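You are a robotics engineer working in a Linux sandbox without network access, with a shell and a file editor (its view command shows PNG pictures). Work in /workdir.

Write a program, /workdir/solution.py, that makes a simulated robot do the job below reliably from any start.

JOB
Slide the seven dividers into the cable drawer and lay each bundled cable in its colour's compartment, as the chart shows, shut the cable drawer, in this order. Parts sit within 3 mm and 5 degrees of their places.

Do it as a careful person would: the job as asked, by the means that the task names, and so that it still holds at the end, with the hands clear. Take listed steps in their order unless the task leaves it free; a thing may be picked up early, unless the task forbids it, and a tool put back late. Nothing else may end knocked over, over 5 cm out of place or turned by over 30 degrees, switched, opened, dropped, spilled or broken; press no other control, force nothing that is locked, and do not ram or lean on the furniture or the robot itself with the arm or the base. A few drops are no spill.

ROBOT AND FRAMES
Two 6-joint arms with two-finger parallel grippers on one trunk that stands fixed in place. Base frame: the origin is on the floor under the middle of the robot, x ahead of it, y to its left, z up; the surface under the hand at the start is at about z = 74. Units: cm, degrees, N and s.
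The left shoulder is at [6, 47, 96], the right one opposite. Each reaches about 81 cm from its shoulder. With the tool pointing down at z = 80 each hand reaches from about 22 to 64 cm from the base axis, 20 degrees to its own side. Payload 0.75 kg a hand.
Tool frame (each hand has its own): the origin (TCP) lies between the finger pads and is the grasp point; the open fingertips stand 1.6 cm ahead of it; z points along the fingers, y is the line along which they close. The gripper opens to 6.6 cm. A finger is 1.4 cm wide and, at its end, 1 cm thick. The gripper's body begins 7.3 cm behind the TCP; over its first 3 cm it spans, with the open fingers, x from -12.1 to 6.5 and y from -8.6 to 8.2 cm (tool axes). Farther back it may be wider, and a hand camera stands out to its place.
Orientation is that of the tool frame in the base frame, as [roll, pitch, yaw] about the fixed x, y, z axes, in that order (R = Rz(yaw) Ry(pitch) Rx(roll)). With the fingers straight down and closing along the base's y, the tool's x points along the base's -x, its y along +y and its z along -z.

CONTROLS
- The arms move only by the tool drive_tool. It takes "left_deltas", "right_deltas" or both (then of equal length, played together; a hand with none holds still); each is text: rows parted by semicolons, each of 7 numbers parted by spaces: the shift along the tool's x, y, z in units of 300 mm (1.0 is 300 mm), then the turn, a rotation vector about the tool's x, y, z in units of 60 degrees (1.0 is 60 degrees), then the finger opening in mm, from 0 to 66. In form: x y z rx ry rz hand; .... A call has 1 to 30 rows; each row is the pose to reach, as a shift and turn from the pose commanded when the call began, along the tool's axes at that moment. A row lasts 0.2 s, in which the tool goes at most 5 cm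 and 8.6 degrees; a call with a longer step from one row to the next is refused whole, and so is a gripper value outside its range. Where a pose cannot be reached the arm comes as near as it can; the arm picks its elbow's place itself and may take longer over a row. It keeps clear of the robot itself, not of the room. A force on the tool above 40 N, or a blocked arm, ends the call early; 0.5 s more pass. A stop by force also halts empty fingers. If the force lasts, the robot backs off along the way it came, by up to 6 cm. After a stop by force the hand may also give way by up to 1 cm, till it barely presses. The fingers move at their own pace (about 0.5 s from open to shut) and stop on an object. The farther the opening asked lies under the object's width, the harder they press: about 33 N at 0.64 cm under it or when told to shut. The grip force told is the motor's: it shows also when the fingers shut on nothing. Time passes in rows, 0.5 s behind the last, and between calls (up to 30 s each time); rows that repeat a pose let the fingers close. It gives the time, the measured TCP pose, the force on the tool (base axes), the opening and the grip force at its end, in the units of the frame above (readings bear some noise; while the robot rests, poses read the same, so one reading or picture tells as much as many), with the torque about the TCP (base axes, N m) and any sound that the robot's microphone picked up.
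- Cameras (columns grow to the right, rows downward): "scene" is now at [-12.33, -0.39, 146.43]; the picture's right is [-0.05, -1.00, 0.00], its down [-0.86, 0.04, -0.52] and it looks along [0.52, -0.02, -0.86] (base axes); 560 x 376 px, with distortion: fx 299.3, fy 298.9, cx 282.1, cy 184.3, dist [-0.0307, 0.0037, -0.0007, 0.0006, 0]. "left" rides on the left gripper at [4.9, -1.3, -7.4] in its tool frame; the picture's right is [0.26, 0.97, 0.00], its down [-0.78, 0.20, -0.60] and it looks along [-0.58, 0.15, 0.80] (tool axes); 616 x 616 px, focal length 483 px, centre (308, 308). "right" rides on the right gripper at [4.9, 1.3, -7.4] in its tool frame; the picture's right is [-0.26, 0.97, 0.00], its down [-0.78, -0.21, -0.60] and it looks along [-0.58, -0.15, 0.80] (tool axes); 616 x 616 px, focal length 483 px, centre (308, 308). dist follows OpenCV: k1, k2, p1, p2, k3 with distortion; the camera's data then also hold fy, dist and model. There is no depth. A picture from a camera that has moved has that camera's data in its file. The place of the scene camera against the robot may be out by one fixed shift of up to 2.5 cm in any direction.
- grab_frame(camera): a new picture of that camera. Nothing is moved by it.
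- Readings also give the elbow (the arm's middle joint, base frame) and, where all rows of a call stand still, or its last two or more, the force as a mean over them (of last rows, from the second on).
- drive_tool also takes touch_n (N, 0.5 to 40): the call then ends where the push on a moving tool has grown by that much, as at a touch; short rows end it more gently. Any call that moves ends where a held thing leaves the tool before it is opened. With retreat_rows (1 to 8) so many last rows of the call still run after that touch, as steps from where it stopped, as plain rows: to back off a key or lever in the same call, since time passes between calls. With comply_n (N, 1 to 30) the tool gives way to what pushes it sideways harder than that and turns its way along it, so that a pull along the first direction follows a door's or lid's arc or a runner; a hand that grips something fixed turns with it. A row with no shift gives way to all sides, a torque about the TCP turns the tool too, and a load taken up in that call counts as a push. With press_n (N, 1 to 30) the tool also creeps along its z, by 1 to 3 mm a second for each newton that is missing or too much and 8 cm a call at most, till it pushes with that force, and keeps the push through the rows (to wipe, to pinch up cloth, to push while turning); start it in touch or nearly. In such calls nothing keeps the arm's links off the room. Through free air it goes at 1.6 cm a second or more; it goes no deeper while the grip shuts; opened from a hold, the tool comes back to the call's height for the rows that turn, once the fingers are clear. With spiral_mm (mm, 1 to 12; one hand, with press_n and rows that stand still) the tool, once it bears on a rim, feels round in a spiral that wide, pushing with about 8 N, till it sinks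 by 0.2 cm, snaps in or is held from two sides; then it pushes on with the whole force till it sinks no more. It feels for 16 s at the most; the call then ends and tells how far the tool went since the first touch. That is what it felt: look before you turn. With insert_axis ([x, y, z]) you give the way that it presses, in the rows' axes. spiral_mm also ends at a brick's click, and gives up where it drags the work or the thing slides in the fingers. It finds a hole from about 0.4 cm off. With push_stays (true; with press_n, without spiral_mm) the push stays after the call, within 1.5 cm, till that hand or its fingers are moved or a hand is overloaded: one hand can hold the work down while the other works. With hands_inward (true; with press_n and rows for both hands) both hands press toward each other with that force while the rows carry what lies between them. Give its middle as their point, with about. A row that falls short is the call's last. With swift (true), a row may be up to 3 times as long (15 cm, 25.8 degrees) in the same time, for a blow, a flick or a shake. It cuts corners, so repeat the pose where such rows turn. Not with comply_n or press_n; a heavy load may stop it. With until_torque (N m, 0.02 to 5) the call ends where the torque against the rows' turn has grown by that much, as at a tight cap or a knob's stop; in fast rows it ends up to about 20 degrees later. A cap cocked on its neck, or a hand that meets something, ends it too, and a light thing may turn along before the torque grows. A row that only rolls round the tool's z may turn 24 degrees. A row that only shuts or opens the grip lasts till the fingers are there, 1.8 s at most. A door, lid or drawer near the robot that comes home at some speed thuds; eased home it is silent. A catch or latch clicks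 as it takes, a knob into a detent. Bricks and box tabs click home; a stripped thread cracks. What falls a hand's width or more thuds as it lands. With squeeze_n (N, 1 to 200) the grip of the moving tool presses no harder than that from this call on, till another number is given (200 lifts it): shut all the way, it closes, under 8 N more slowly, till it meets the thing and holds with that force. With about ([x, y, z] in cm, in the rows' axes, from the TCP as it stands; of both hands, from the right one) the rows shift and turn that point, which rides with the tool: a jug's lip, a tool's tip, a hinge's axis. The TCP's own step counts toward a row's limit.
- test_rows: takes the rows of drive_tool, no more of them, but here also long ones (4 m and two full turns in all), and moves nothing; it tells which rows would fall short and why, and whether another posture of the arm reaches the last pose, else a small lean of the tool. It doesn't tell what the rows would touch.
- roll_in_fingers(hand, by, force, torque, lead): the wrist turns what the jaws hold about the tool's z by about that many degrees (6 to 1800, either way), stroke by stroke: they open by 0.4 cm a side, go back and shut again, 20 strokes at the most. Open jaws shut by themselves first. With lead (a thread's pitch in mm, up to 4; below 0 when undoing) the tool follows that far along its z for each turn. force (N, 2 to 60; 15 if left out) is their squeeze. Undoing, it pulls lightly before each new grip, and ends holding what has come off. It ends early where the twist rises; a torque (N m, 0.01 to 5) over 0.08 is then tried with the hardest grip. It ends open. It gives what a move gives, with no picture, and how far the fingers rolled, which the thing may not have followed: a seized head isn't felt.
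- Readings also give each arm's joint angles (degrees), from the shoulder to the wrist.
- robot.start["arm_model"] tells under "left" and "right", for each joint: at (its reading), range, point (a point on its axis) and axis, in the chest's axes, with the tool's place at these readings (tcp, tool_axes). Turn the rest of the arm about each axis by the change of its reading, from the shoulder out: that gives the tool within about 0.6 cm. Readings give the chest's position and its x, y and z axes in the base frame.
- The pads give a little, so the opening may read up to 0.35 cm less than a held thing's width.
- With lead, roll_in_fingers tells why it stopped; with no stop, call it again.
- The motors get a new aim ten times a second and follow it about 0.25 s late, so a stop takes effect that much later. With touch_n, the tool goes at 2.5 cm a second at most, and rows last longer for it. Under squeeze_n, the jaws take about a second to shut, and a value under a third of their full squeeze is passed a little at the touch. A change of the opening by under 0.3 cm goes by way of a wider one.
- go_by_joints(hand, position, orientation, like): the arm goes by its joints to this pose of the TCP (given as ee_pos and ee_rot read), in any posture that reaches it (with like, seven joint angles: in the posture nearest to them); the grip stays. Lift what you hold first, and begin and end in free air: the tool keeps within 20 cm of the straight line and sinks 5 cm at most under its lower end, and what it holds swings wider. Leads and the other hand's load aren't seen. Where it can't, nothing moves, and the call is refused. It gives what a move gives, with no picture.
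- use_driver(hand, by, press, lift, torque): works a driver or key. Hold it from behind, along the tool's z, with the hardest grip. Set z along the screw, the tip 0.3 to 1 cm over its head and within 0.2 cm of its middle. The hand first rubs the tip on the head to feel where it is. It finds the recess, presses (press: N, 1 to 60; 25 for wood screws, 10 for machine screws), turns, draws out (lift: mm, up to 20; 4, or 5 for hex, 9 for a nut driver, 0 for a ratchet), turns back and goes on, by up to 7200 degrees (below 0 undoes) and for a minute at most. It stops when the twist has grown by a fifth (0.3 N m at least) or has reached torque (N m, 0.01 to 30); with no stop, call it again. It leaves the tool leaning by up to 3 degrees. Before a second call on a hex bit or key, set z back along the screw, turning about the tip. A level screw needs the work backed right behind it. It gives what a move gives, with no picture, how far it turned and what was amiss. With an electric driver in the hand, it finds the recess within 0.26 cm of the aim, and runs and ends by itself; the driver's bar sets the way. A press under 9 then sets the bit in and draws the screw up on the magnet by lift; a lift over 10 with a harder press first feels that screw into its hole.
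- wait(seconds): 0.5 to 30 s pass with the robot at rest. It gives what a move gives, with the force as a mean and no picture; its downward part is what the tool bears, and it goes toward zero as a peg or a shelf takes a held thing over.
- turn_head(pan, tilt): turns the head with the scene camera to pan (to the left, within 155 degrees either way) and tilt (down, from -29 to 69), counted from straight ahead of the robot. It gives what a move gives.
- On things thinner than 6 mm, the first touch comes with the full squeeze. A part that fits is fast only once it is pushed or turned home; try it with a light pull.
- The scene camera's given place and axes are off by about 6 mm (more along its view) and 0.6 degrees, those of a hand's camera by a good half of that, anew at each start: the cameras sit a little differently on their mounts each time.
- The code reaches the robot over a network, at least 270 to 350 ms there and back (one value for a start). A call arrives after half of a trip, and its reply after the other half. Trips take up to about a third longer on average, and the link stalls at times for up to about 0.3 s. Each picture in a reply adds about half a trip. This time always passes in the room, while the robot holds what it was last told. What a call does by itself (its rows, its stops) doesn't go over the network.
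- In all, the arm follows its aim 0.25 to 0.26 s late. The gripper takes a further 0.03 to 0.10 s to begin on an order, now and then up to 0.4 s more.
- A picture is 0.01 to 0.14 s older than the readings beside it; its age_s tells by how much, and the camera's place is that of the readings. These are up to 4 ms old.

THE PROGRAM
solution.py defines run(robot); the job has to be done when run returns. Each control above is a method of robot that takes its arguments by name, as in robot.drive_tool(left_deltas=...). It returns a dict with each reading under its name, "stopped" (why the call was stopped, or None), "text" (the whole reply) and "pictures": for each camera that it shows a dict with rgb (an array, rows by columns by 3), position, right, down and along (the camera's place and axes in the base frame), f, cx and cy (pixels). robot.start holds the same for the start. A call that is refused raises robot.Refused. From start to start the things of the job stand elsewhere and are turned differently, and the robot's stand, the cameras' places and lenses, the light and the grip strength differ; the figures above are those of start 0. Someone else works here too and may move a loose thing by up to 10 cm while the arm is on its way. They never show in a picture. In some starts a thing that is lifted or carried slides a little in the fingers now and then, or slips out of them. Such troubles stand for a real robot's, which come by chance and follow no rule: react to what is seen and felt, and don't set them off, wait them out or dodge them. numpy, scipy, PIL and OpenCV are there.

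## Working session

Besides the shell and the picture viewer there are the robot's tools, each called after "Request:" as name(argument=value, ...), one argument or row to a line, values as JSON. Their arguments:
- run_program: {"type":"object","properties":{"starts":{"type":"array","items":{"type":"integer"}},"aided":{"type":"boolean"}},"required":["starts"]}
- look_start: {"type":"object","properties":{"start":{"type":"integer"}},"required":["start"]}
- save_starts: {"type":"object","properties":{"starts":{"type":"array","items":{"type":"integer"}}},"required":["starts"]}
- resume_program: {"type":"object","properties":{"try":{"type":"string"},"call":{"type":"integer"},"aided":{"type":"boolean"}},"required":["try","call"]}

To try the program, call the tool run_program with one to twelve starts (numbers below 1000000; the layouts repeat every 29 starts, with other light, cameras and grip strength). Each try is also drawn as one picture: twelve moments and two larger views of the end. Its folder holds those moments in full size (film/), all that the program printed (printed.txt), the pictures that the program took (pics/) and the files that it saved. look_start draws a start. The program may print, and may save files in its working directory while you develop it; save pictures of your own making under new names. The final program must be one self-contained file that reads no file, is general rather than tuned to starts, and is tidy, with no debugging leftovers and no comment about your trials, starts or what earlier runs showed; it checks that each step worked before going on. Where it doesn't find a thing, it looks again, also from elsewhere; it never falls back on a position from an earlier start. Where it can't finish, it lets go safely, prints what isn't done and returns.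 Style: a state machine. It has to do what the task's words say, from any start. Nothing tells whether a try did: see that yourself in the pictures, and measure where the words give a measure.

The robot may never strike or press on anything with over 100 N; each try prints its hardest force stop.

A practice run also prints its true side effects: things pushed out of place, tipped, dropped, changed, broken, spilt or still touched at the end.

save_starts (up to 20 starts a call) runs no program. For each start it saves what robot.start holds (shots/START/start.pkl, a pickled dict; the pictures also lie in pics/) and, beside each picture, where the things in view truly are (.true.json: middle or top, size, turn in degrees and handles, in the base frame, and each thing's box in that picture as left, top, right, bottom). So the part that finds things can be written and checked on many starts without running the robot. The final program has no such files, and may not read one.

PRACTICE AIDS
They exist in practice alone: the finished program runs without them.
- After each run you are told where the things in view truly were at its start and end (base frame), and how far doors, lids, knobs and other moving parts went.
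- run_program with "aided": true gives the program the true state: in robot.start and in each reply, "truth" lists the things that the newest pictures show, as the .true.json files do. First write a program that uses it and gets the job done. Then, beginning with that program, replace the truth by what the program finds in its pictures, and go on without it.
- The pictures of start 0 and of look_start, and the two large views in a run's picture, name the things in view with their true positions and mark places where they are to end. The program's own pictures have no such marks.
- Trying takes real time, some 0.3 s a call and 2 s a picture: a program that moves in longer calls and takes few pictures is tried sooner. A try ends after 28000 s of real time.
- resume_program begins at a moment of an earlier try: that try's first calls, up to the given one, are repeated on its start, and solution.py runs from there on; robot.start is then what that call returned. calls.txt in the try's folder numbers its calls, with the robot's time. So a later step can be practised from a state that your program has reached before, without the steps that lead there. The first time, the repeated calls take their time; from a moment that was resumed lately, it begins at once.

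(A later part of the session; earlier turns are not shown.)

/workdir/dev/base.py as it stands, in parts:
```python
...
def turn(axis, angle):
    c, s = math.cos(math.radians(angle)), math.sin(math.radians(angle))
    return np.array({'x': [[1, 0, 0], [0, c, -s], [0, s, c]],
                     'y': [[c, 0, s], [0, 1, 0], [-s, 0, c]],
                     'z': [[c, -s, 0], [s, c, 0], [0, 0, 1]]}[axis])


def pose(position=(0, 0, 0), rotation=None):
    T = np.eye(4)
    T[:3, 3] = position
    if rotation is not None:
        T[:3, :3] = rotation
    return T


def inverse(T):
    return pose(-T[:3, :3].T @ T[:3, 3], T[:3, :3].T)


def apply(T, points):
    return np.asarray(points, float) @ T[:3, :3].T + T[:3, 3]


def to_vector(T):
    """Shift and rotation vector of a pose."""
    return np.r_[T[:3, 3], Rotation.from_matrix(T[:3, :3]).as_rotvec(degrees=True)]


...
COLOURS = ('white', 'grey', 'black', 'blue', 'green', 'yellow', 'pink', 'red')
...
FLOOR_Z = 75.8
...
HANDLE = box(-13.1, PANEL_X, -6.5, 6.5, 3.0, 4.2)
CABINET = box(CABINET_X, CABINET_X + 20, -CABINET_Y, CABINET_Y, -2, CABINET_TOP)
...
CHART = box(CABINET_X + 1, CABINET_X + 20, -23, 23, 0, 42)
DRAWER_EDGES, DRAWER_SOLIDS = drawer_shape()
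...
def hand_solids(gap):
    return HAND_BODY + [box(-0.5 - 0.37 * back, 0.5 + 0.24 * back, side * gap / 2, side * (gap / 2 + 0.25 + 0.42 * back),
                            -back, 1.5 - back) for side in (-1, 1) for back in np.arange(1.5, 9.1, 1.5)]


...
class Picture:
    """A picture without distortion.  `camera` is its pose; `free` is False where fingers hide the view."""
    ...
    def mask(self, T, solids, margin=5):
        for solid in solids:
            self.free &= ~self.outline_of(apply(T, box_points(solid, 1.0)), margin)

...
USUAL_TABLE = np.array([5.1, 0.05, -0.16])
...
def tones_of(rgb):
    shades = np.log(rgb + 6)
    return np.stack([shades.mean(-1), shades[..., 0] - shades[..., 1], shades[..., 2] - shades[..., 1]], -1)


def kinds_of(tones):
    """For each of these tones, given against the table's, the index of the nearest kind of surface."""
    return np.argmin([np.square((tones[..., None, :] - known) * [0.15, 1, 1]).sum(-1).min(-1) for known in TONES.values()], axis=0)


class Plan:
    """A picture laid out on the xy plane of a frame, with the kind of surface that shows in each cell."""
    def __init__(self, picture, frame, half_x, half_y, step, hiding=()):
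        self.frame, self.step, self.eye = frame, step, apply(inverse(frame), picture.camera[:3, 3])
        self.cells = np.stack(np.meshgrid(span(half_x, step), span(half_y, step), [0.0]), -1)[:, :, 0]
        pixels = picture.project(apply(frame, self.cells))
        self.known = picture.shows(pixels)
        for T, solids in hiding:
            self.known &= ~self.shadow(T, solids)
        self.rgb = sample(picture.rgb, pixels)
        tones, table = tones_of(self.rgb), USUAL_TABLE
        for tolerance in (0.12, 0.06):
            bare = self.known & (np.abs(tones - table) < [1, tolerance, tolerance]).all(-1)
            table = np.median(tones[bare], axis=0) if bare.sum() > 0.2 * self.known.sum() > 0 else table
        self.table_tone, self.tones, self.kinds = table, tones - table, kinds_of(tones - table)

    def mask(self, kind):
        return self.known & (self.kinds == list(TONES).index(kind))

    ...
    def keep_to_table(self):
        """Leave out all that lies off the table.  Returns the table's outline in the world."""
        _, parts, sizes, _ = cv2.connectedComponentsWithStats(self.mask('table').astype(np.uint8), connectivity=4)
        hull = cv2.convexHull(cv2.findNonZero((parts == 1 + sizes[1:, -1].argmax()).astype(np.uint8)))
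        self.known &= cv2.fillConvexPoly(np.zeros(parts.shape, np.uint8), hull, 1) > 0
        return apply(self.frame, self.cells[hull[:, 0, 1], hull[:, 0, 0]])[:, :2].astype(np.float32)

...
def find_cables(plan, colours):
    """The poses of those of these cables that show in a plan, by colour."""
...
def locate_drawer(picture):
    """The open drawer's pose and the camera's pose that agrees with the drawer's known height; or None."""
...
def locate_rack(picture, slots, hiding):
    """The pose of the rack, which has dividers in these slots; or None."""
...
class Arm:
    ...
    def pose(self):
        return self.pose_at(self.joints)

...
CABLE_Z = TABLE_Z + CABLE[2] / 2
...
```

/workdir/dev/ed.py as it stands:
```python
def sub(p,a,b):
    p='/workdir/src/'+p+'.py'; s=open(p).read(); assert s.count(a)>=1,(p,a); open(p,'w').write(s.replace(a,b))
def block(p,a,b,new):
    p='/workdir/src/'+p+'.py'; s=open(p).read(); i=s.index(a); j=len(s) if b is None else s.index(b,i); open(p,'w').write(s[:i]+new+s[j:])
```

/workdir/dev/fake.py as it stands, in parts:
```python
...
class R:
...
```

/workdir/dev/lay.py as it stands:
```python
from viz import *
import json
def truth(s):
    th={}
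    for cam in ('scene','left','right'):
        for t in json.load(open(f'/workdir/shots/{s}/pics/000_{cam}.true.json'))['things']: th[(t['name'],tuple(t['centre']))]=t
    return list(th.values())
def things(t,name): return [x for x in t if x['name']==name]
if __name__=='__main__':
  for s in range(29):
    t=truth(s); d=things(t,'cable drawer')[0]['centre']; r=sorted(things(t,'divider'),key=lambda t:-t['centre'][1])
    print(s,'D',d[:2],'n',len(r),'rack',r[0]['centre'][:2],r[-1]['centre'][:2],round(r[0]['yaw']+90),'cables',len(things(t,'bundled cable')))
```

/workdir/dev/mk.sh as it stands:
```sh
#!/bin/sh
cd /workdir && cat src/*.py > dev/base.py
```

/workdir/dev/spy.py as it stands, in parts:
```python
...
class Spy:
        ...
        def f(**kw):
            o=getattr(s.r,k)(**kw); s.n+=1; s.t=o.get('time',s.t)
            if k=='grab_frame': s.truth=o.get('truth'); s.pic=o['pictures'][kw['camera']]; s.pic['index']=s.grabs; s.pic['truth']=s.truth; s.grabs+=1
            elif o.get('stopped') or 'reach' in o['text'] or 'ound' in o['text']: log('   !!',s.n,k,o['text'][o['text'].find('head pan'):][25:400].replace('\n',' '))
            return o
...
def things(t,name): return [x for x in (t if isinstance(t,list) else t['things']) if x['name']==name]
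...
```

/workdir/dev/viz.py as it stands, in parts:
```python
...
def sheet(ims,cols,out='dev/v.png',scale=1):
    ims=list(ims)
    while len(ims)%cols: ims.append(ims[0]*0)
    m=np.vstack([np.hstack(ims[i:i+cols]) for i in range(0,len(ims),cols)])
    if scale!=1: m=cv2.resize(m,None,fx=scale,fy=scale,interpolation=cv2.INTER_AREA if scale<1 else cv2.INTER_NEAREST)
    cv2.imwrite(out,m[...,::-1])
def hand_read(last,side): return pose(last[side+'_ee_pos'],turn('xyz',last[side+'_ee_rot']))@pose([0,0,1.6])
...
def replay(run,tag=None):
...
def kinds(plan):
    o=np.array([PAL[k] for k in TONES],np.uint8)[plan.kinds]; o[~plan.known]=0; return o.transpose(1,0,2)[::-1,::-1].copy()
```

```bash
cd /workdir && python3 - <<'E'
from PIL import Image
import glob
F=sorted(glob.glob('runs/031_start131/pics/*scene.png'),key=lambda f:int(f.split('/')[-1].split('_')[0]))
ims=[Image.open(f).convert('RGB').resize((840,564),Image.LANCZOS) for f in (F[1],F[4],F[-4],F[-3])]
o=Image.new('RGB',(1680,1128))
for i,a in enumerate(ims): o.paste(a,(i%2*840,i//2*564))
o.save('dev/v.png')
E
```

```text
(no output)
```

View /workdir/dev/v.png

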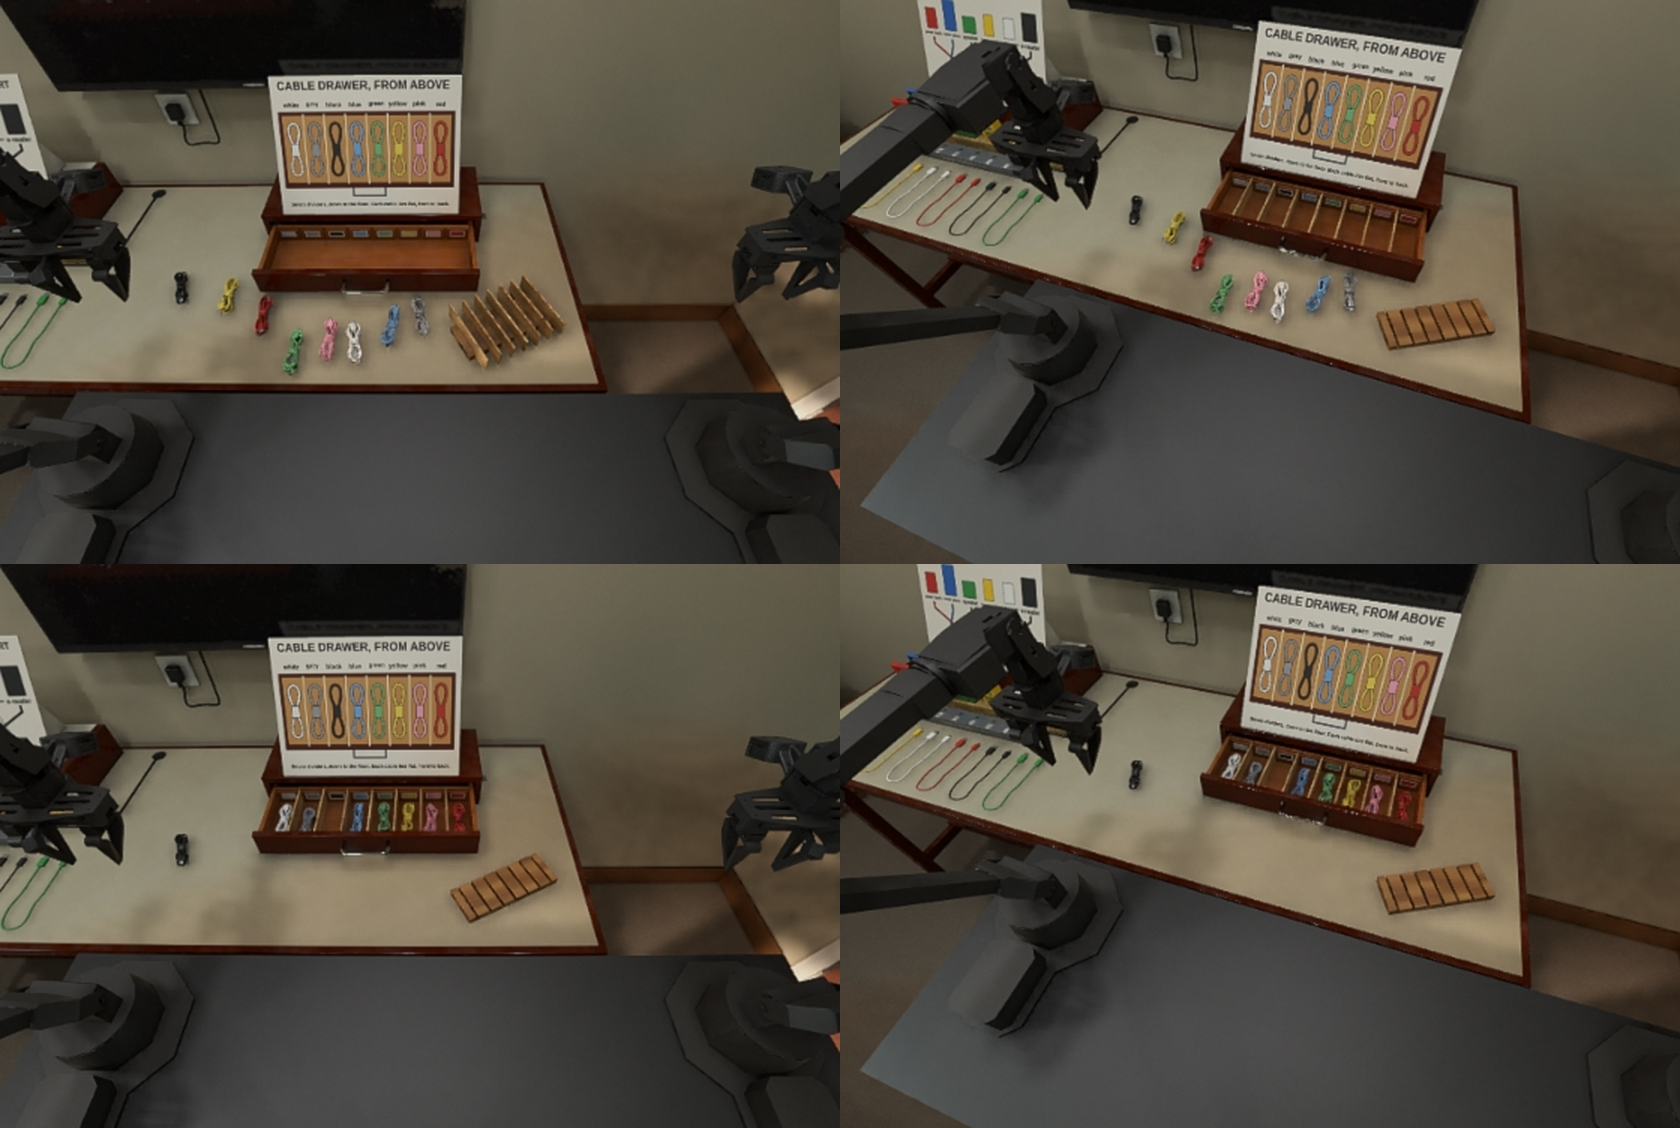

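```bash
cd /workdir && cp -r src keep/src_031 && python3 - <<'E'
import sys; sys.path.insert(0,'dev')
from ed import *
block('f_z_colour',"        tones, table = tones_of(self.rgb), USUAL_TABLE","    def mask(self, kind)",'''        tones = tones_of(self.rgb)
        self.tones = tones - table_tones(tones, self.known, 7 / step)
        self.kinds = kinds_of(self.tones)

''')
sub('f_z_colour','''def kinds_of(tones):''','''def table_tones(tones, known, spread):
    """The bare table's tone in each cell.  Its hue changes from place to place with the light."""
    def bare(table, tolerance):
        return known & (np.abs(tones - table) < [1, tolerance, tolerance]).all(-1)

    def blurred(values):
        return cv2.blur(cv2.blur(values.astype(np.float32), (int(2 * spread),) * 2), (int(2 * spread),) * 2)

    table = USUAL_TABLE
    for tolerance in (0.12, 0.06):
        cells = bare(table, tolerance)
        table = np.median(tones[cells], axis=0) if cells.sum() > 0.2 * known.sum() > 0 else table
    local = table
    for tolerance in (0.09, 0.06, 0.05):
        cells = bare(local, tolerance)[..., None].repeat(3, -1)
        local = table + blurred(cells * (tones - table)) / (blurred(cells) + 0.02) * [0, 1, 1]
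    return local


def kinds_of(tones):''')
E
grep -n "table_tone\b" src/*.py; sh dev/mk.sh; cat > dev/t_g.py <<'E'
import sys; sys.path.insert(0,'/workdir/dev')
from fake import *
pics=[a[0] for t,a,k in replay('031_start131','scene')]
f=locate_drawer(pics[0]); pics[0].camera=f[1]; D=f[0]; furn=[(D,DRAWER_SOLIDS+[HANDLE]),(D,[CABINET,CHART])]
ims=[]
for p in (pics[0],pics[3],pics[-3]):
    plan=Plan(p,pose([46,0,CABLE_Z]),27,68,0.3,furn); t=tones_of(plan.rgb); loc=t-plan.tones
    print(loc[40,::40].T); print(t[40,::40].T)
    plan.keep_to_table()
    ims+=[kinds(plan),np.clip(plan.rgb*1.5,0,255).astype(np.uint8).transpose(1,0,2)[::-1,::-1]]
sheet(ims,2,scale=2)
E
python3 dev/t_g.py
```

```text
src/f_zzz_stray.py:25:        table = Plan(picture, pose(near), 25, 40, 0.5).table_tone
[[ 4.77  4.77  4.77  4.77  4.77]
 [ 0.21  0.22  0.19  0.17  0.15]
 [-0.25 -0.25 -0.27 -0.28 -0.27]]
[[ 3.66  4.25  4.21  4.24  4.2 ]
 [ 0.04  0.22  0.21  0.17  0.17]
 [-0.07 -0.24 -0.29 -0.28 -0.26]]
[[ 4.79  4.79  4.79  4.79  4.79]
 [ 0.21  0.21  0.19  0.17  0.15]
 [-0.25 -0.25 -0.28 -0.28 -0.27]]
[[ 3.62  4.23  4.3   4.21  4.21]
 [ 0.05  0.22  0.19  0.16  0.15]
 [-0.09 -0.25 -0.28 -0.29 -0.28]]
[[ 4.83  4.83  4.83  4.83  4.83]
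 [ 0.21  0.21  0.19  0.17  0.15]
 [-0.25 -0.25 -0.28 -0.28 -0.27]]
[[ 3.63  4.22  4.3   4.2   4.19]
 [ 0.04  0.2   0.19  0.17  0.15]
 [-0.08 -0.27 -0.28 -0.3  -0.27]]
```

View /workdir/dev/v.png

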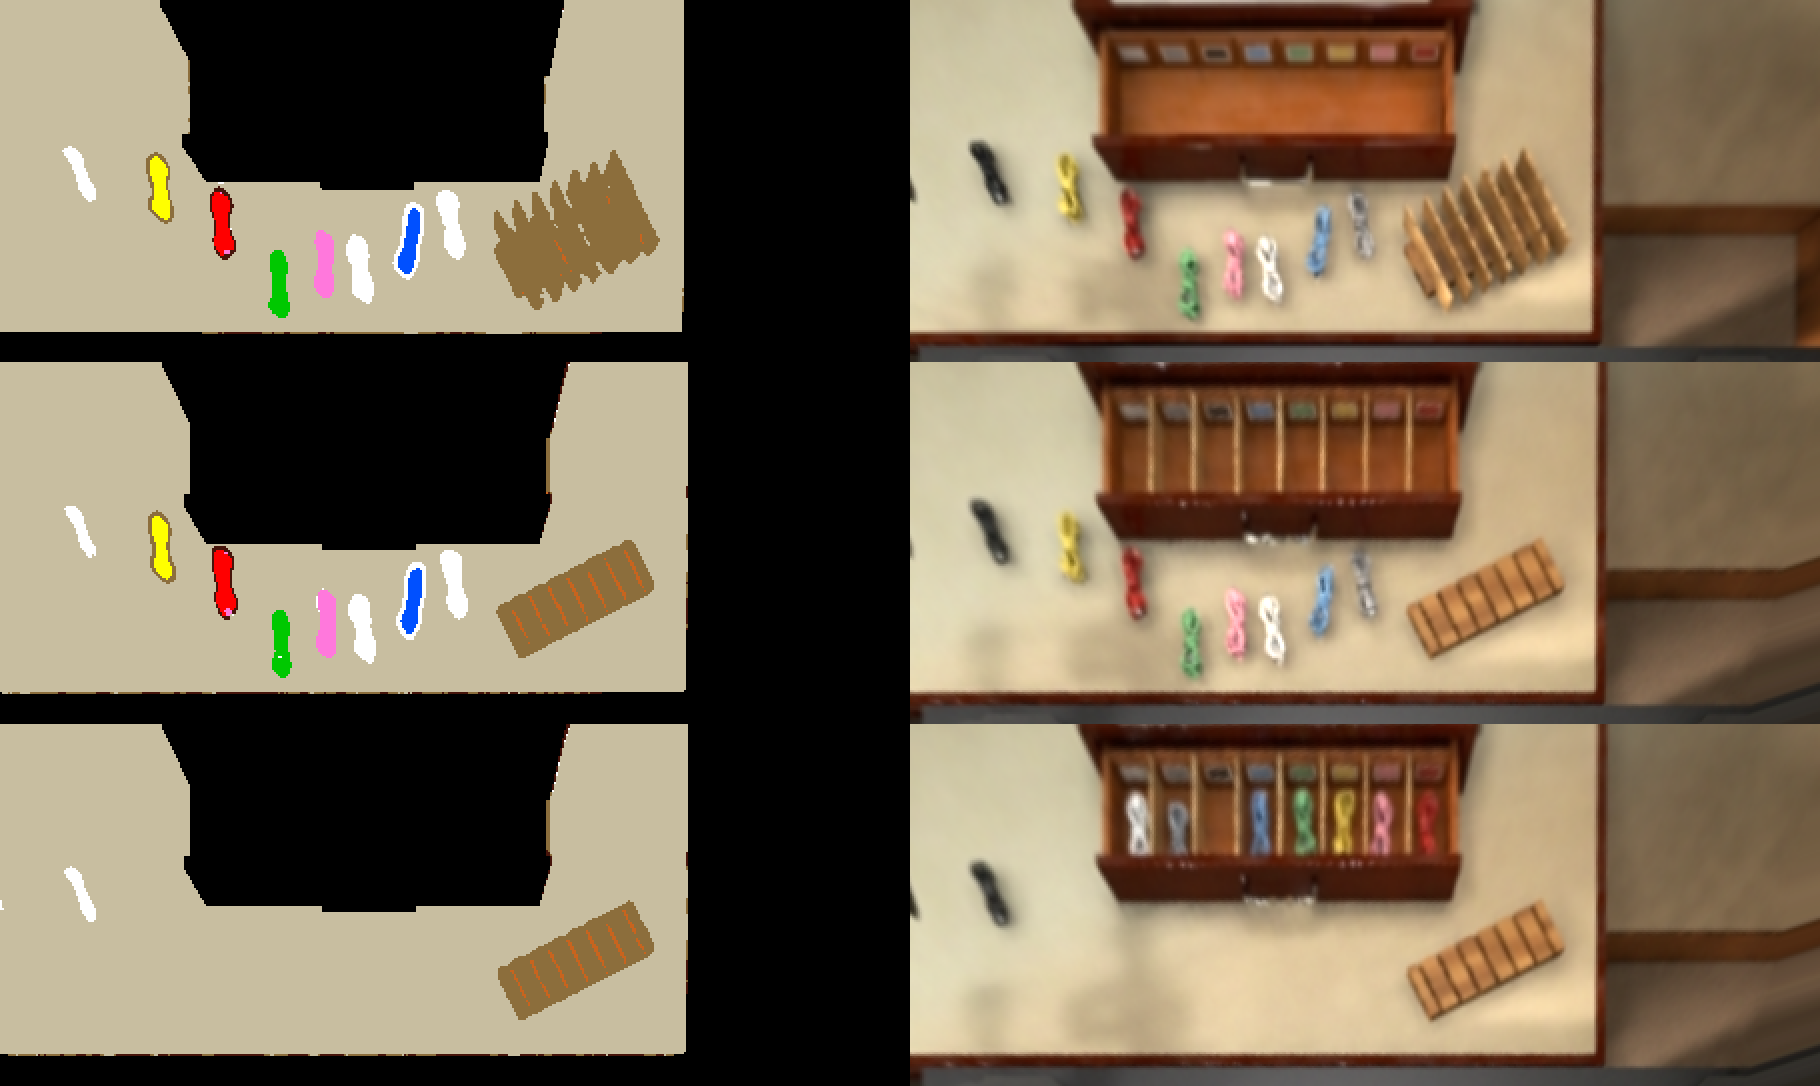

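```bash
cd /workdir && cat src/f_zzz_stray.py | sed -n 1,60p; cat dev/t_sc.py; cat dev/lay.py | head -20; du -sh shots runs; df -h /workdir | tail -1
```

```text
# ------------------------------------------------------------------ dividers that lie any way round

DIVIDER_FACE = np.float32([[x, 0, z] for x in span(7, 1) for z in span(1.6, 0.8)])
DIVIDER_RIDGE = np.float32([[x, 0, 0] for x in span(7, 0.7)])


def depths_to(picture, known):
    """For each pixel, how deep in the picture it meets one of the known things: (pose, boxes)."""
    pixels = np.dstack(np.meshgrid(*map(np.arange, picture.free.shape[::-1])))[::2, ::2]
    rays = np.dstack([(pixels - picture.centre) / picture.f, np.ones(pixels.shape[:2])]) @ picture.camera[:3, :3].T
    depths = np.full(pixels.shape[:2], 500, np.float32)
    for T, solids in known:
        eye, steps = apply(inverse(T), picture.camera[:3, 3]), 1 / (rays @ T[:3, :3] + 1e-9)
        for low, high in solids:
            a, b = (low - eye) * steps, (high - eye) * steps
            enter = np.minimum(a, b).max(2)
            depths = np.where((enter > 0) & (enter < np.maximum(a, b).min(2)), np.minimum(depths, enter), depths)
    return cv2.resize(depths.astype(np.float32), picture.free.shape[::-1], interpolation=cv2.INTER_NEAREST)


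class Evidence:
    """What a picture says about a stray divider, given the things that are known and those of them that are wooden."""

    def __init__(self, picture, near, known, wooden):
        table = Plan(picture, pose(near), 25, 40, 0.5).table_tone
        _, red, blue = np.moveaxis(tones_of(cv2.GaussianBlur(picture.rgb, (0, 0), 0.8)) - table, 2, 0)
        woody = (red - blue > 0.15) & (red < 0.36) & (-blue > red + np.clip(0.4 * red - 0.06, -0.02, 0.04)) & (-blue < red + 0.42)
        self.picture, self.depths = picture, depths_to(picture, known)
        explained = depths_to(picture, wooden) < self.depths + 0.1
        explained = cv2.dilate((explained & (self.depths < 500)).astype(np.uint8), np.ones((1 + 2 * int(0.006 * picture.f),) * 2)) > 0
        self.unexplained = woody & ~explained & picture.free
        self.worth = np.where(woody, np.where(explained, 0.1, 1), np.where(red > 0.1, -0.6, -1)) * picture.free
        self.worth[[0, -1]] = self.worth[:, [0, -1]] = 0
        self.worth = cv2.GaussianBlur(self.worth.astype(np.float32), (0, 0), 0.003 * picture.f)

    def rate(self, poses):
        """For each pose, the area of the divider that the picture bears out, less the area that it contradicts."""
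        seen = np.float32(inverse(self.picture.camera)) @ poses
        axes, middles = seen[:, :3, :3].transpose(0, 2, 1), seen[:, None, :3, 3]
        facing = -(axes * middles).sum(2) / np.linalg.norm(middles, axis=2)
        rating = 0
        for points, axis in ((DIVIDER_FACE, 1), (DIVIDER_RIDGE, 2)):
            side = (np.sign(facing[:, axis]) * np.float32(DIVIDER[axis] / 2))[:, None, None] * axes[:, None, axis]
            points = points @ axes + middles + side
            pixels = self.picture.pixels(points)
            shown = points[..., 2] < sample(self.depths, pixels) + 0.3
            rating = rating + np.abs(facing[:, axis]) * DIVIDER.prod() / DIVIDER[axis] * (sample(self.worth, pixels) * shown).mean(1)
        return rating


def search_pose(rate, tried, random):
    """The best rated pose that evolves from these rows of x, y, z, yaw, pitch and roll."""
    for spread in (1, 1, 0.8, 0.6, 0.4, 0.3, 0.2, 0.1, 0.1, 0):
        poses = np.tile(np.eye(4, dtype=np.float32), (len(tried), 1, 1))
        poses[:, :3, :3], poses[:, :3, 3] = Rotation.from_euler('ZYX', tried[:, 3:], degrees=True).as_matrix(), tried[:, :3]
        best = np.argsort(-rate(poses))[:int(15 + 100 * spread)]
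        parents = tried[random.choice(best, 1200)]
        tried = np.r_[tried[best], parents + spread * random.normal(0, [0.8, 0.8, 0.6, 5, 4, 12], parents.shape)]
    return poses[best[0]].astype(float)

import sys,time; sys.path.insert(0,'/workdir/dev')
from viz import *
from lay import things,truth
base.log=lambda *a: a[0] in('  drawer',) and print(*a,end=' ')
def cases():
    for s in (30,33,42,46,68,73):
        for t,a,k in replay(f'017_start{s}','scene'): yield s,a[0],a[0].truth
    for s in (29,30,31): yield s,load_pic(f'/workdir/runs/008_start{s}/pics/005_scene.png'),truth(s%29)
for s,p,tr in cases():
        d=things(tr,'cable drawer')[0]['centre']; D,p.camera=locate_drawer(p); print(s,'err',D[:2,3]-[d[0]+1.8,d[1]],round(heading(D[:3,0]),1),read_chart(p,D)==COLOURS)
        S=D@inverse(pose([d[0]+1.8,d[1],FLOOR_Z])); H=[(D,drawer_shape()[1]+[HANDLE,CABINET,CHART])]
        t0=time.time(); R=locate_rack(p,range(7),H); r=things(tr,'divider'); Rt=S@pose(np.mean([x['centre'] for x in r],0),turn('z',r[0]['yaw']+90)); print('  rack err',to_vector(inverse(Rt)@R)[[0,1,5]],end=' ')
        pl=Plan(p,pose([44,0,75.15]),24,66,.3,H); pl.keep_to_table(); f=find_cables(pl)
        ts=things(tr,'bundled cable'); print(np.abs([min((np.r_[f[c][:2,3]-apply(S,t['centre'])[:2],wrap(heading(f[c][:3,0])-t['yaw'],180)] for t in (ts if s<32 else [ts[i]])),key=lambda v:np.hypot(*v[:2])) if c in f else [np.nan]*3 for i,c in enumerate(COLOURS)]).max(0))
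from viz import *
import json
def truth(s):
    th={}
    for cam in ('scene','left','right'):
        for t in json.load(open(f'/workdir/shots/{s}/pics/000_{cam}.true.json'))['things']: th[(t['name'],tuple(t['centre']))]=t
    return list(th.values())
def things(t,name): return [x for x in t if x['name']==name]
if __name__=='__main__':
  for s in range(29):
    t=truth(s); d=things(t,'cable drawer')[0]['centre']; r=sorted(things(t,'divider'),key=lambda t:-t['centre'][1])
    print(s,'D',d[:2],'n',len(r),'rack',r[0]['centre'][:2],r[-1]['centre'][:2],round(r[0]['yaw']+90),'cables',len(things(t,'bundled cable')))
117M	shots
3.9G	runs
/dev/vda        252G  5.5G   76G   7% /
```

Request:
save_starts(
  starts=[1000,1001,1002,1003,1004,1005,1006,1007,1008,1009,1010,1011,1012,1013,1014,1015,1016,1017,1018,1019],
)

```text
shots/1000: start.pkl, pics/000_scene.true.json, pics/000_right.true.json, pics/000_left.true.json
shots/1001: start.pkl, pics/000_scene.true.json, pics/000_right.true.json, pics/000_left.true.json
shots/1002: start.pkl, pics/000_scene.true.json, pics/000_right.true.json, pics/000_left.true.json
shots/1003: start.pkl, pics/000_scene.true.json, pics/000_right.true.json, pics/000_left.true.json
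shots/1004: start.pkl, pics/000_scene.true.json, pics/000_right.true.json, pics/000_left.true.json
shots/1005: start.pkl, pics/000_scene.true.json, pics/000_right.true.json, pics/000_left.true.json
shots/1006: start.pkl, pics/000_scene.true.json, pics/000_right.true.json, pics/000_left.true.json
shots/1007: start.pkl, pics/000_scene.true.json, pics/000_right.true.json, pics/000_left.true.json
shots/1008: start.pkl, pics/000_scene.true.json, pics/000_right.true.json, pics/000_left.true.json
shots/1009: start.pkl, pics/000_scene.true.json, pics/000_right.true.json, pics/000_left.true.json
shots/1010: start.pkl, pics/000_scene.true.json, pics/000_right.true.json, pics/000_left.true.json
shots/1011: start.pkl, pics/000_scene.true.json, pics/000_right.true.json, pics/000_left.true.json
shots/1012: start.pkl, pics/000_scene.true.json, pics/000_right.true.json, pics/000_left.true.json
shots/1013: start.pkl, pics/000_scene.true.json, pics/000_right.true.json, pics/000_left.true.json
shots/1014: start.pkl, pics/000_scene.true.json, pics/000_right.true.json, pics/000_left.true.json
shots/1015: start.pkl, pics/000_scene.true.json, pics/000_right.true.json, pics/000_left.true.json
shots/1016: start.pkl, pics/000_scene.true.json, pics/000_right.true.json, pics/000_left.true.json
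shots/1017: start.pkl, pics/000_scene.true.json, pics/000_right.true.json, pics/000_left.true.json
shots/1018: start.pkl, pics/000_scene.true.json, pics/000_right.true.json, pics/000_left.true.json
shots/1019: start.pkl, pics/000_scene.true.json, pics/000_right.true.json, pics/000_left.true.json
```

Request:
save_starts(
  starts=[1020,1021,1022,1023,1024,1025,1026,1027,1028,1029,1030,1031,1032,1033,1034,1035,1036,1037,1038,1039],
)

```text
shots/1020: start.pkl, pics/000_scene.true.json, pics/000_right.true.json, pics/000_left.true.json
shots/1021: start.pkl, pics/000_scene.true.json, pics/000_right.true.json, pics/000_left.true.json
shots/1022: start.pkl, pics/000_scene.true.json, pics/000_right.true.json, pics/000_left.true.json
shots/1023: start.pkl, pics/000_scene.true.json, pics/000_right.true.json, pics/000_left.true.json
shots/1024: start.pkl, pics/000_scene.true.json, pics/000_right.true.json, pics/000_left.true.json
shots/1025: start.pkl, pics/000_scene.true.json, pics/000_right.true.json, pics/000_left.true.json
shots/1026: start.pkl, pics/000_scene.true.json, pics/000_right.true.json, pics/000_left.true.json
shots/1027: start.pkl, pics/000_scene.true.json, pics/000_right.true.json, pics/000_left.true.json
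shots/1028: start.pkl, pics/000_scene.true.json, pics/000_right.true.json, pics/000_left.true.json
shots/1029: start.pkl, pics/000_scene.true.json, pics/000_right.true.json, pics/000_left.true.json
shots/1030: start.pkl, pics/000_scene.true.json, pics/000_right.true.json, pics/000_left.true.json
shots/1031: start.pkl, pics/000_scene.true.json, pics/000_right.true.json, pics/000_left.true.json
shots/1032: start.pkl, pics/000_scene.true.json, pics/000_right.true.json, pics/000_left.true.json
shots/1033: start.pkl, pics/000_scene.true.json, pics/000_right.true.json, pics/000_left.true.json
shots/1034: start.pkl, pics/000_scene.true.json, pics/000_right.true.json, pics/000_left.true.json
shots/1035: start.pkl, pics/000_scene.true.json, pics/000_right.true.json, pics/000_left.true.json
shots/1036: start.pkl, pics/000_scene.true.json, pics/000_right.true.json, pics/000_left.true.json
shots/1037: start.pkl, pics/000_scene.true.json, pics/000_right.true.json, pics/000_left.true.json
shots/1038: start.pkl, pics/000_scene.true.json, pics/000_right.true.json, pics/000_left.true.json
shots/1039: start.pkl, pics/000_scene.true.json, pics/000_right.true.json, pics/000_left.true.json
```

Request:
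save_starts(
  starts=[1040,1041,1042,1043,1044,1045,1046,1047,1048,1049,1050,1051,1052,1053,1054,1055,1056,1057,1058,1059],
)

```text
shots/1040: start.pkl, pics/000_scene.true.json, pics/000_right.true.json, pics/000_left.true.json
shots/1041: start.pkl, pics/000_scene.true.json, pics/000_right.true.json, pics/000_left.true.json
shots/1042: start.pkl, pics/000_scene.true.json, pics/000_right.true.json, pics/000_left.true.json
shots/1043: start.pkl, pics/000_scene.true.json, pics/000_right.true.json, pics/000_left.true.json
shots/1044: start.pkl, pics/000_scene.true.json, pics/000_right.true.json, pics/000_left.true.json
shots/1045: start.pkl, pics/000_scene.true.json, pics/000_right.true.json, pics/000_left.true.json
shots/1046: start.pkl, pics/000_scene.true.json, pics/000_right.true.json, pics/000_left.true.json
shots/1047: start.pkl, pics/000_scene.true.json, pics/000_right.true.json, pics/000_left.true.json
shots/1048: start.pkl, pics/000_scene.true.json, pics/000_right.true.json, pics/000_left.true.json
shots/1049: start.pkl, pics/000_scene.true.json, pics/000_right.true.json, pics/000_left.true.json
shots/1050: start.pkl, pics/000_scene.true.json, pics/000_right.true.json, pics/000_left.true.json
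shots/1051: start.pkl, pics/000_scene.true.json, pics/000_right.true.json, pics/000_left.true.json
shots/1052: start.pkl, pics/000_scene.true.json, pics/000_right.true.json, pics/000_left.true.json
shots/1053: start.pkl, pics/000_scene.true.json, pics/000_right.true.json, pics/000_left.true.json
shots/1054: start.pkl, pics/000_scene.true.json, pics/000_right.true.json, pics/000_left.true.json
shots/1055: start.pkl, pics/000_scene.true.json, pics/000_right.true.json, pics/000_left.true.json
shots/1056: start.pkl, pics/000_scene.true.json, pics/000_right.true.json, pics/000_left.true.json
shots/1057: start.pkl, pics/000_scene.true.json, pics/000_right.true.json, pics/000_left.true.json
shots/1058: start.pkl, pics/000_scene.true.json, pics/000_right.true.json, pics/000_left.true.json
shots/1059: start.pkl, pics/000_scene.true.json, pics/000_right.true.json, pics/000_left.true.json
```

Request:
save_starts(
  starts=[1060,1061,1062,1063,1064,1065,1066,1067,1068,1069,1070,1071,1072,1073,1074,1075,1076,1077,1078,1079],
)

```text
shots/1060: start.pkl, pics/000_scene.true.json, pics/000_right.true.json, pics/000_left.true.json
shots/1061: start.pkl, pics/000_scene.true.json, pics/000_right.true.json, pics/000_left.true.json
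shots/1062: start.pkl, pics/000_scene.true.json, pics/000_right.true.json, pics/000_left.true.json
shots/1063: start.pkl, pics/000_scene.true.json, pics/000_right.true.json, pics/000_left.true.json
shots/1064: start.pkl, pics/000_scene.true.json, pics/000_right.true.json, pics/000_left.true.json
shots/1065: start.pkl, pics/000_scene.true.json, pics/000_right.true.json, pics/000_left.true.json
shots/1066: start.pkl, pics/000_scene.true.json, pics/000_right.true.json, pics/000_left.true.json
shots/1067: start.pkl, pics/000_scene.true.json, pics/000_right.true.json, pics/000_left.true.json
shots/1068: start.pkl, pics/000_scene.true.json, pics/000_right.true.json, pics/000_left.true.json
shots/1069: start.pkl, pics/000_scene.true.json, pics/000_right.true.json, pics/000_left.true.json
shots/1070: start.pkl, pics/000_scene.true.json, pics/000_right.true.json, pics/000_left.true.json
shots/1071: start.pkl, pics/000_scene.true.json, pics/000_right.true.json, pics/000_left.true.json
shots/1072: start.pkl, pics/000_scene.true.json, pics/000_right.true.json, pics/000_left.true.json
shots/1073: start.pkl, pics/000_scene.true.json, pics/000_right.true.json, pics/000_left.true.json
shots/1074: start.pkl, pics/000_scene.true.json, pics/000_right.true.json, pics/000_left.true.json
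shots/1075: start.pkl, pics/000_scene.true.json, pics/000_right.true.json, pics/000_left.true.json
shots/1076: start.pkl, pics/000_scene.true.json, pics/000_right.true.json, pics/000_left.true.json
shots/1077: start.pkl, pics/000_scene.true.json, pics/000_right.true.json, pics/000_left.true.json
shots/1078: start.pkl, pics/000_scene.true.json, pics/000_right.true.json, pics/000_left.true.json
shots/1079: start.pkl, pics/000_scene.true.json, pics/000_right.true.json, pics/000_left.true.json
```

Request:
save_starts(
  starts=[1080,1081,1082,1083,1084,1085,1086,1087,1088,1089,1090,1091,1092,1093,1094,1095,1096,1097,1098,1099],
)

```text
shots/1080: start.pkl, pics/000_scene.true.json, pics/000_right.true.json, pics/000_left.true.json
shots/1081: start.pkl, pics/000_scene.true.json, pics/000_right.true.json, pics/000_left.true.json
shots/1082: start.pkl, pics/000_scene.true.json, pics/000_right.true.json, pics/000_left.true.json
shots/1083: start.pkl, pics/000_scene.true.json, pics/000_right.true.json, pics/000_left.true.json
shots/1084: start.pkl, pics/000_scene.true.json, pics/000_right.true.json, pics/000_left.true.json
shots/1085: start.pkl, pics/000_scene.true.json, pics/000_right.true.json, pics/000_left.true.json
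shots/1086: start.pkl, pics/000_scene.true.json, pics/000_right.true.json, pics/000_left.true.json
shots/1087: start.pkl, pics/000_scene.true.json, pics/000_right.true.json, pics/000_left.true.json
shots/1088: start.pkl, pics/000_scene.true.json, pics/000_right.true.json, pics/000_left.true.json
shots/1089: start.pkl, pics/000_scene.true.json, pics/000_right.true.json, pics/000_left.true.json
shots/1090: start.pkl, pics/000_scene.true.json, pics/000_right.true.json, pics/000_left.true.json
shots/1091: start.pkl, pics/000_scene.true.json, pics/000_right.true.json, pics/000_left.true.json
shots/1092: start.pkl, pics/000_scene.true.json, pics/000_right.true.json, pics/000_left.true.json
shots/1093: start.pkl, pics/000_scene.true.json, pics/000_right.true.json, pics/000_left.true.json
shots/1094: start.pkl, pics/000_scene.true.json, pics/000_right.true.json, pics/000_left.true.json
shots/1095: start.pkl, pics/000_scene.true.json, pics/000_right.true.json, pics/000_left.true.json
shots/1096: start.pkl, pics/000_scene.true.json, pics/000_right.true.json, pics/000_left.true.json
shots/1097: start.pkl, pics/000_scene.true.json, pics/000_right.true.json, pics/000_left.true.json
shots/1098: start.pkl, pics/000_scene.true.json, pics/000_right.true.json, pics/000_left.true.json
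shots/1099: start.pkl, pics/000_scene.true.json, pics/000_right.true.json, pics/000_left.true.json
```

```bash
cd /workdir && python3 - <<'E'
from PIL import Image, ImageDraw
o=Image.new('RGB',(10*196,10*132))
for i in range(100):
    a=Image.open(f'shots/{1000+i}/pics/000_scene.png').convert('RGB').resize((196,132),Image.LANCZOS); ImageDraw.Draw(a).text((2,120),str(i),fill=(0,255,0)); o.paste(a,(i%10*196,i//10*132))
o.save('dev/v.png')
E
```

```text
(no output)
```

View /workdir/dev/v.png

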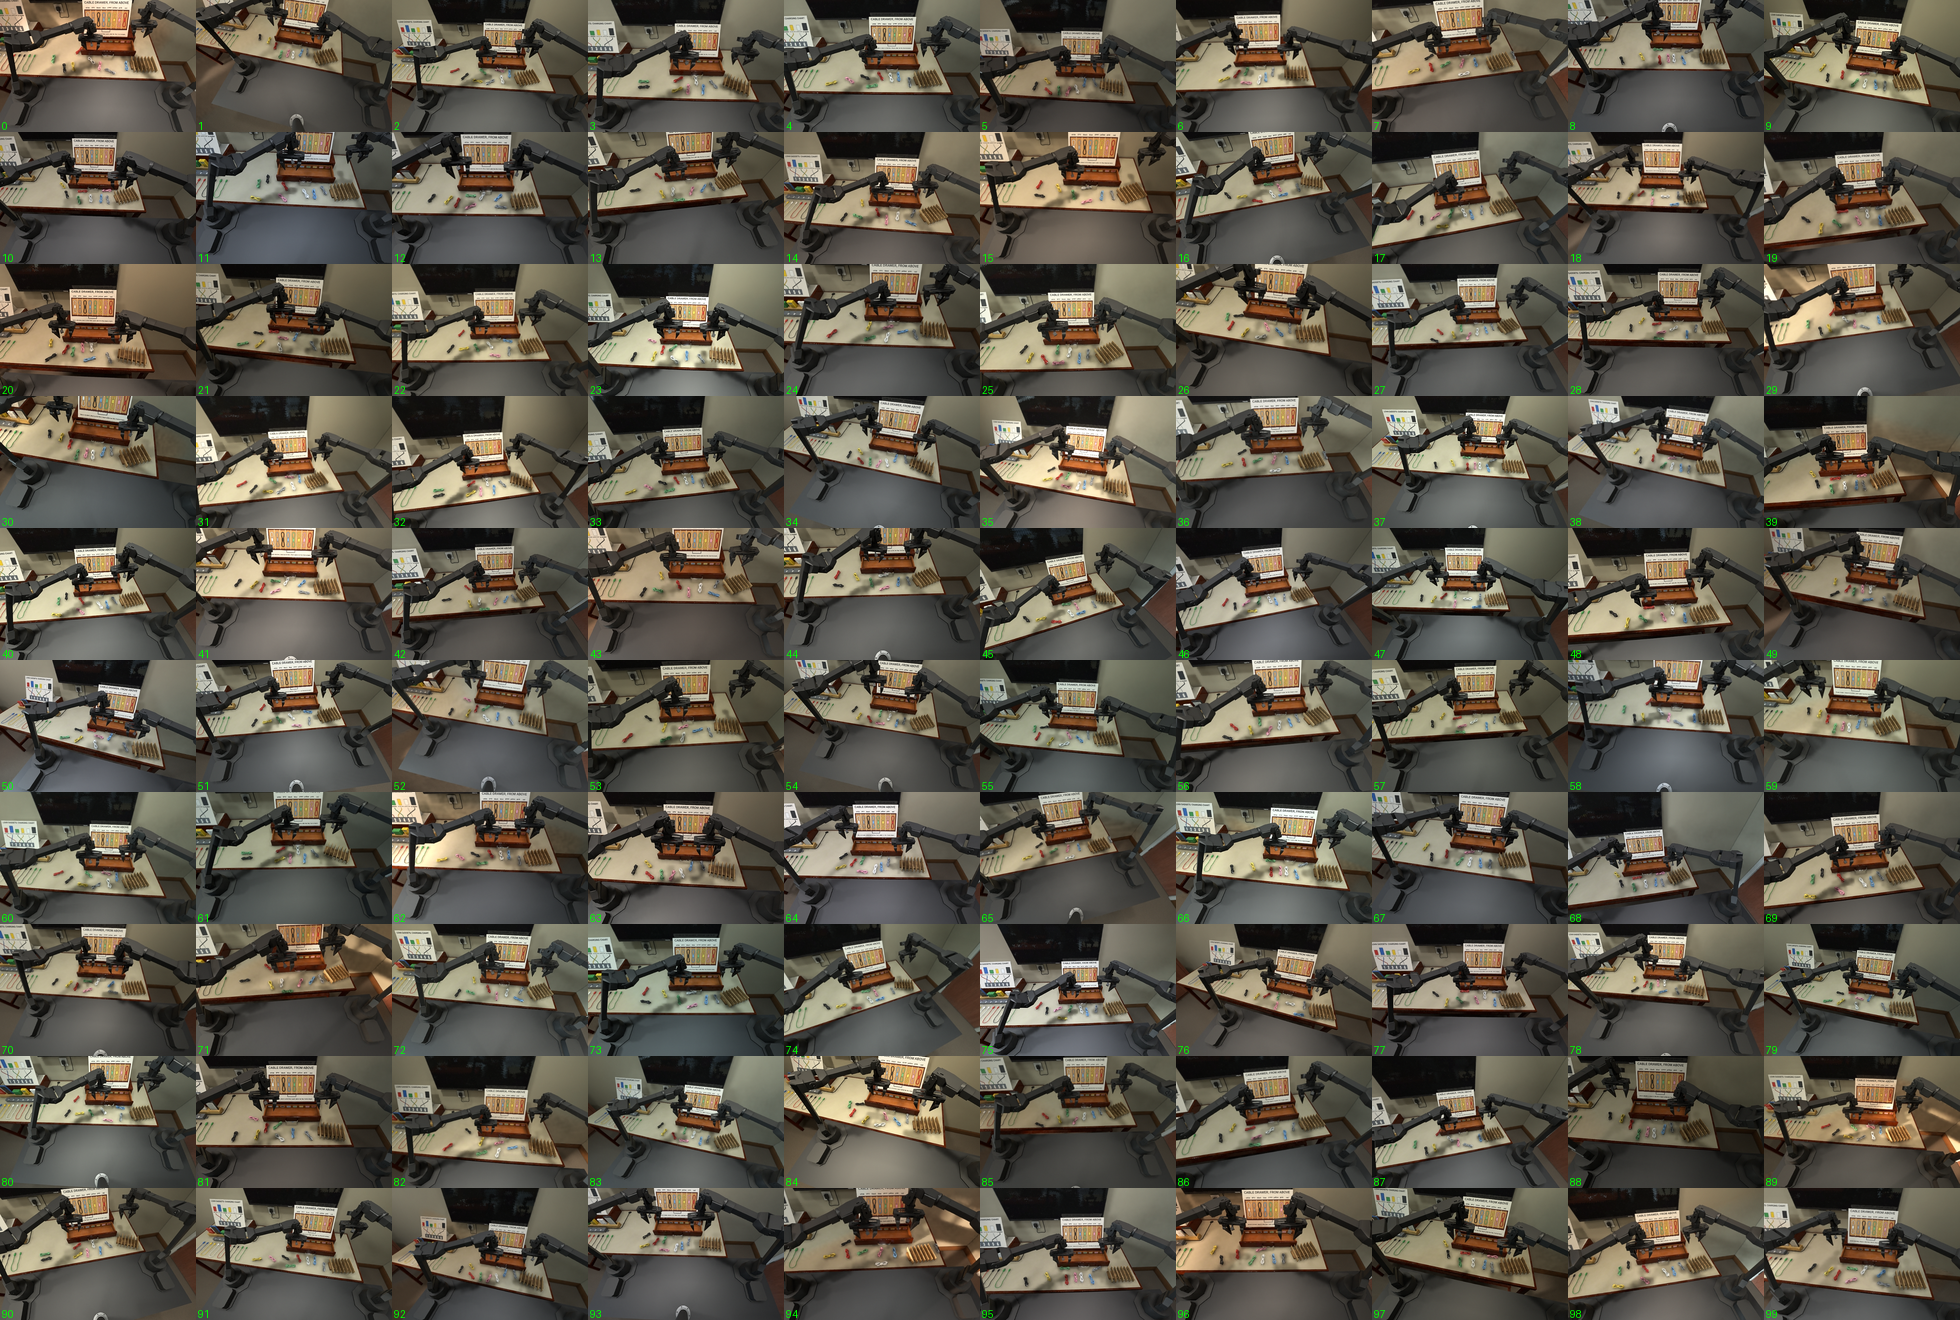

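```bash
cd /workdir && python3 - <<'E'
import sys; sys.path.insert(0,'dev')
from ed import *
block('f_z_colour',"        tones = tones_of(self.rgb)\n","    def mask(self, kind)",'''        tones = tones_of(self.rgb)
        self.table = table_tones(tones, self.known, 7 / step)
        self.tones, self.kinds = tones - self.table, kinds_of(tones - self.table)

''')
sub('f_zzz_stray',"table = Plan(picture, pose(near), 25, 40, 0.5).table_tone","table = Plan(picture, pose(near), 25, 40, 0.5).table[80, 50]")
E
sh dev/mk.sh; cat > dev/t_head.py <<'E'
import sys; sys.path.insert(0,'/workdir/dev')
from fake import *
L=[]
base.log=lambda *a:L.append(a)
def case(s):
    st=R(s).start; p=Picture(st['pictures']['scene']); tr=truth(s%29); d=things(tr,'cable drawer')[0]['centre']; Dt=pose([d[0]+1.8,d[1],FLOOR_Z])
    hands=[(hand_read(st,x),hand_solids(6.6)) for x in ('left','right')]
    f=locate_drawer(p); ok=f is not None and np.linalg.norm((f[0]-Dt)[:3,3])<4
    if ok: D,p.camera=f
    else: D=Dt
    return p,D,D@inverse(Dt),ok,hands,tr,[(D,DRAWER_SOLIDS+[HANDLE]),(D,[CABINET,CHART])]
if __name__=='__main__':
  for s in range(1000+int(sys.argv[1]),int(sys.argv[2]),2):
    L.clear(); p,D,S,ok,hands,tr,furn=case(s); o=[] if ok else ['nodrawer']
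    rack=locate_rack(p,range(7),furn); r=things(tr,'divider'); Rt=S@pose(np.mean([x['centre'] for x in r],0),turn('z',r[0]['yaw']+90))
    rs=[a[3] for a in L if a[0]=='  rack'][0]
    if rack is None or np.linalg.norm((rack-Rt)[:2,3])>(1.5 if ok else 4) or rs<0.6: o.append(f'rack {rs:.2f} {None if rack is None else to_vector(inverse(Rt)@rack)[[0,1,5]]}')
    plan=Plan(p,pose([46,0,CABLE_Z]),27,68,0.3,furn+hands); plan.keep_to_table(); found=find_cables(plan,list(COLOURS))
    for c,t in zip(COLOURS,things(tr,'bundled cable')):
        q=apply(S,t['centre']); i=np.unravel_index(np.linalg.norm(apply(plan.frame,plan.cells)[...,:2]-q[:2],axis=2).argmin(),plan.known.shape)
        vis=plan.known[max(i[0]-10,0):i[0]+11,max(i[1]-10,0):i[1]+11].mean()
        sc=[a[4] for a in L if a[0]=='  cable' and c in found and np.allclose(a[2],found[c][:2,3])]
        e=np.linalg.norm(found[c][:2,3]-q[:2]) if c in found else np.inf
        if e>(1.8 if ok else 4) or sc[0]<0.55: o.append(f'{c} e{e:.1f} s{sc[0] if sc else 0:.2f} v{vis:.1f}')
    n=[a for a in L if a[0]=='  neutrals']
    print(s,*o,'|',np.sort(n[0][1]) if n else None,flush=True)
E
(python3 dev/t_head.py 0 1100 > /tmp/a0 2>&1 & python3 dev/t_head.py 1 1100 > /tmp/a1 2>&1; wait); sort -n /tmp/a0 /tmp/a1 > /tmp/head1; grep -v -E "^[0-9]+ (nodrawer )?\|" /tmp/head1; grep -c nodrawer /tmp/head1; python3 - <<'E'
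import re,numpy as np
A=[np.array(l.split('[')[-1].strip(' ]\n').split(),float) for l in open('/tmp/head1')]
A=np.array([a for a in A if len(a)==3]); print(len(A)); print(np.percentile(A,[0,2,10,50,90,98,100],axis=0).T)
E
```

```text
                                                               ~~~~^^^^^^^^^^^^^^^^^^^^^^^^^^^^
                                                               ~~~~^^^^^^^^^^^^^^^^^^^^^^^^^^^^
                                      ~~~~^^^
                                      ~~~~^^^
                    ~~~~~~~~~~~~^^^^^^^
                    ~~~~~~~~~~~~^^^^^^^
            ~~~~~~~~~^^^^^^
            ~~~~~~~~~^^^^^^
    L.clear(); p,D,S,ok,hands,tr,furn=case(s); o=[] if ok else ['nodrawer']
    L.clear(); p,D,S,ok,hands,tr,furn=case(s); o=[] if ok else ['nodrawer']
    c, s = math.cos(math.radians(angle)), math.sin(math.radians(angle))
    c, s = math.cos(math.radians(angle)), math.sin(math.radians(angle))
    def hand_read(last,side): return pose(last[side+'_ee_pos'],turn('xyz',last[side+'_ee_rot']))@pose([0,0,1.6])
    def hand_read(last,side): return pose(last[side+'_ee_pos'],turn('xyz',last[side+'_ee_rot']))@pose([0,0,1.6])
    hands=[(hand_read(st,x),hand_solids(6.6)) for x in ('left','right')]
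    hands=[(hand_read(st,x),hand_solids(6.6)) for x in ('left','right')]
  File "/workdir/dev/base.py", line 20, in turn
  File "/workdir/dev/base.py", line 20, in turn
  File "/workdir/dev/t_head.py", line 14, in <module>
  File "/workdir/dev/t_head.py", line 14, in <module>
  File "/workdir/dev/t_head.py", line 7, in case
  File "/workdir/dev/t_head.py", line 7, in case
  File "/workdir/dev/viz.py", line 14, in hand_read
  File "/workdir/dev/viz.py", line 14, in hand_read
Traceback (most recent call last):
Traceback (most recent call last):
TypeError: must be real number, not list
TypeError: must be real number, not list
2Traceback (most recent call last):
  File "<stdin>", line 2, in <module>
ValueError: could not convert string to float: '~~~~^^^^^^^^^^^^^^^^^^^^^^^^^^^^'
```

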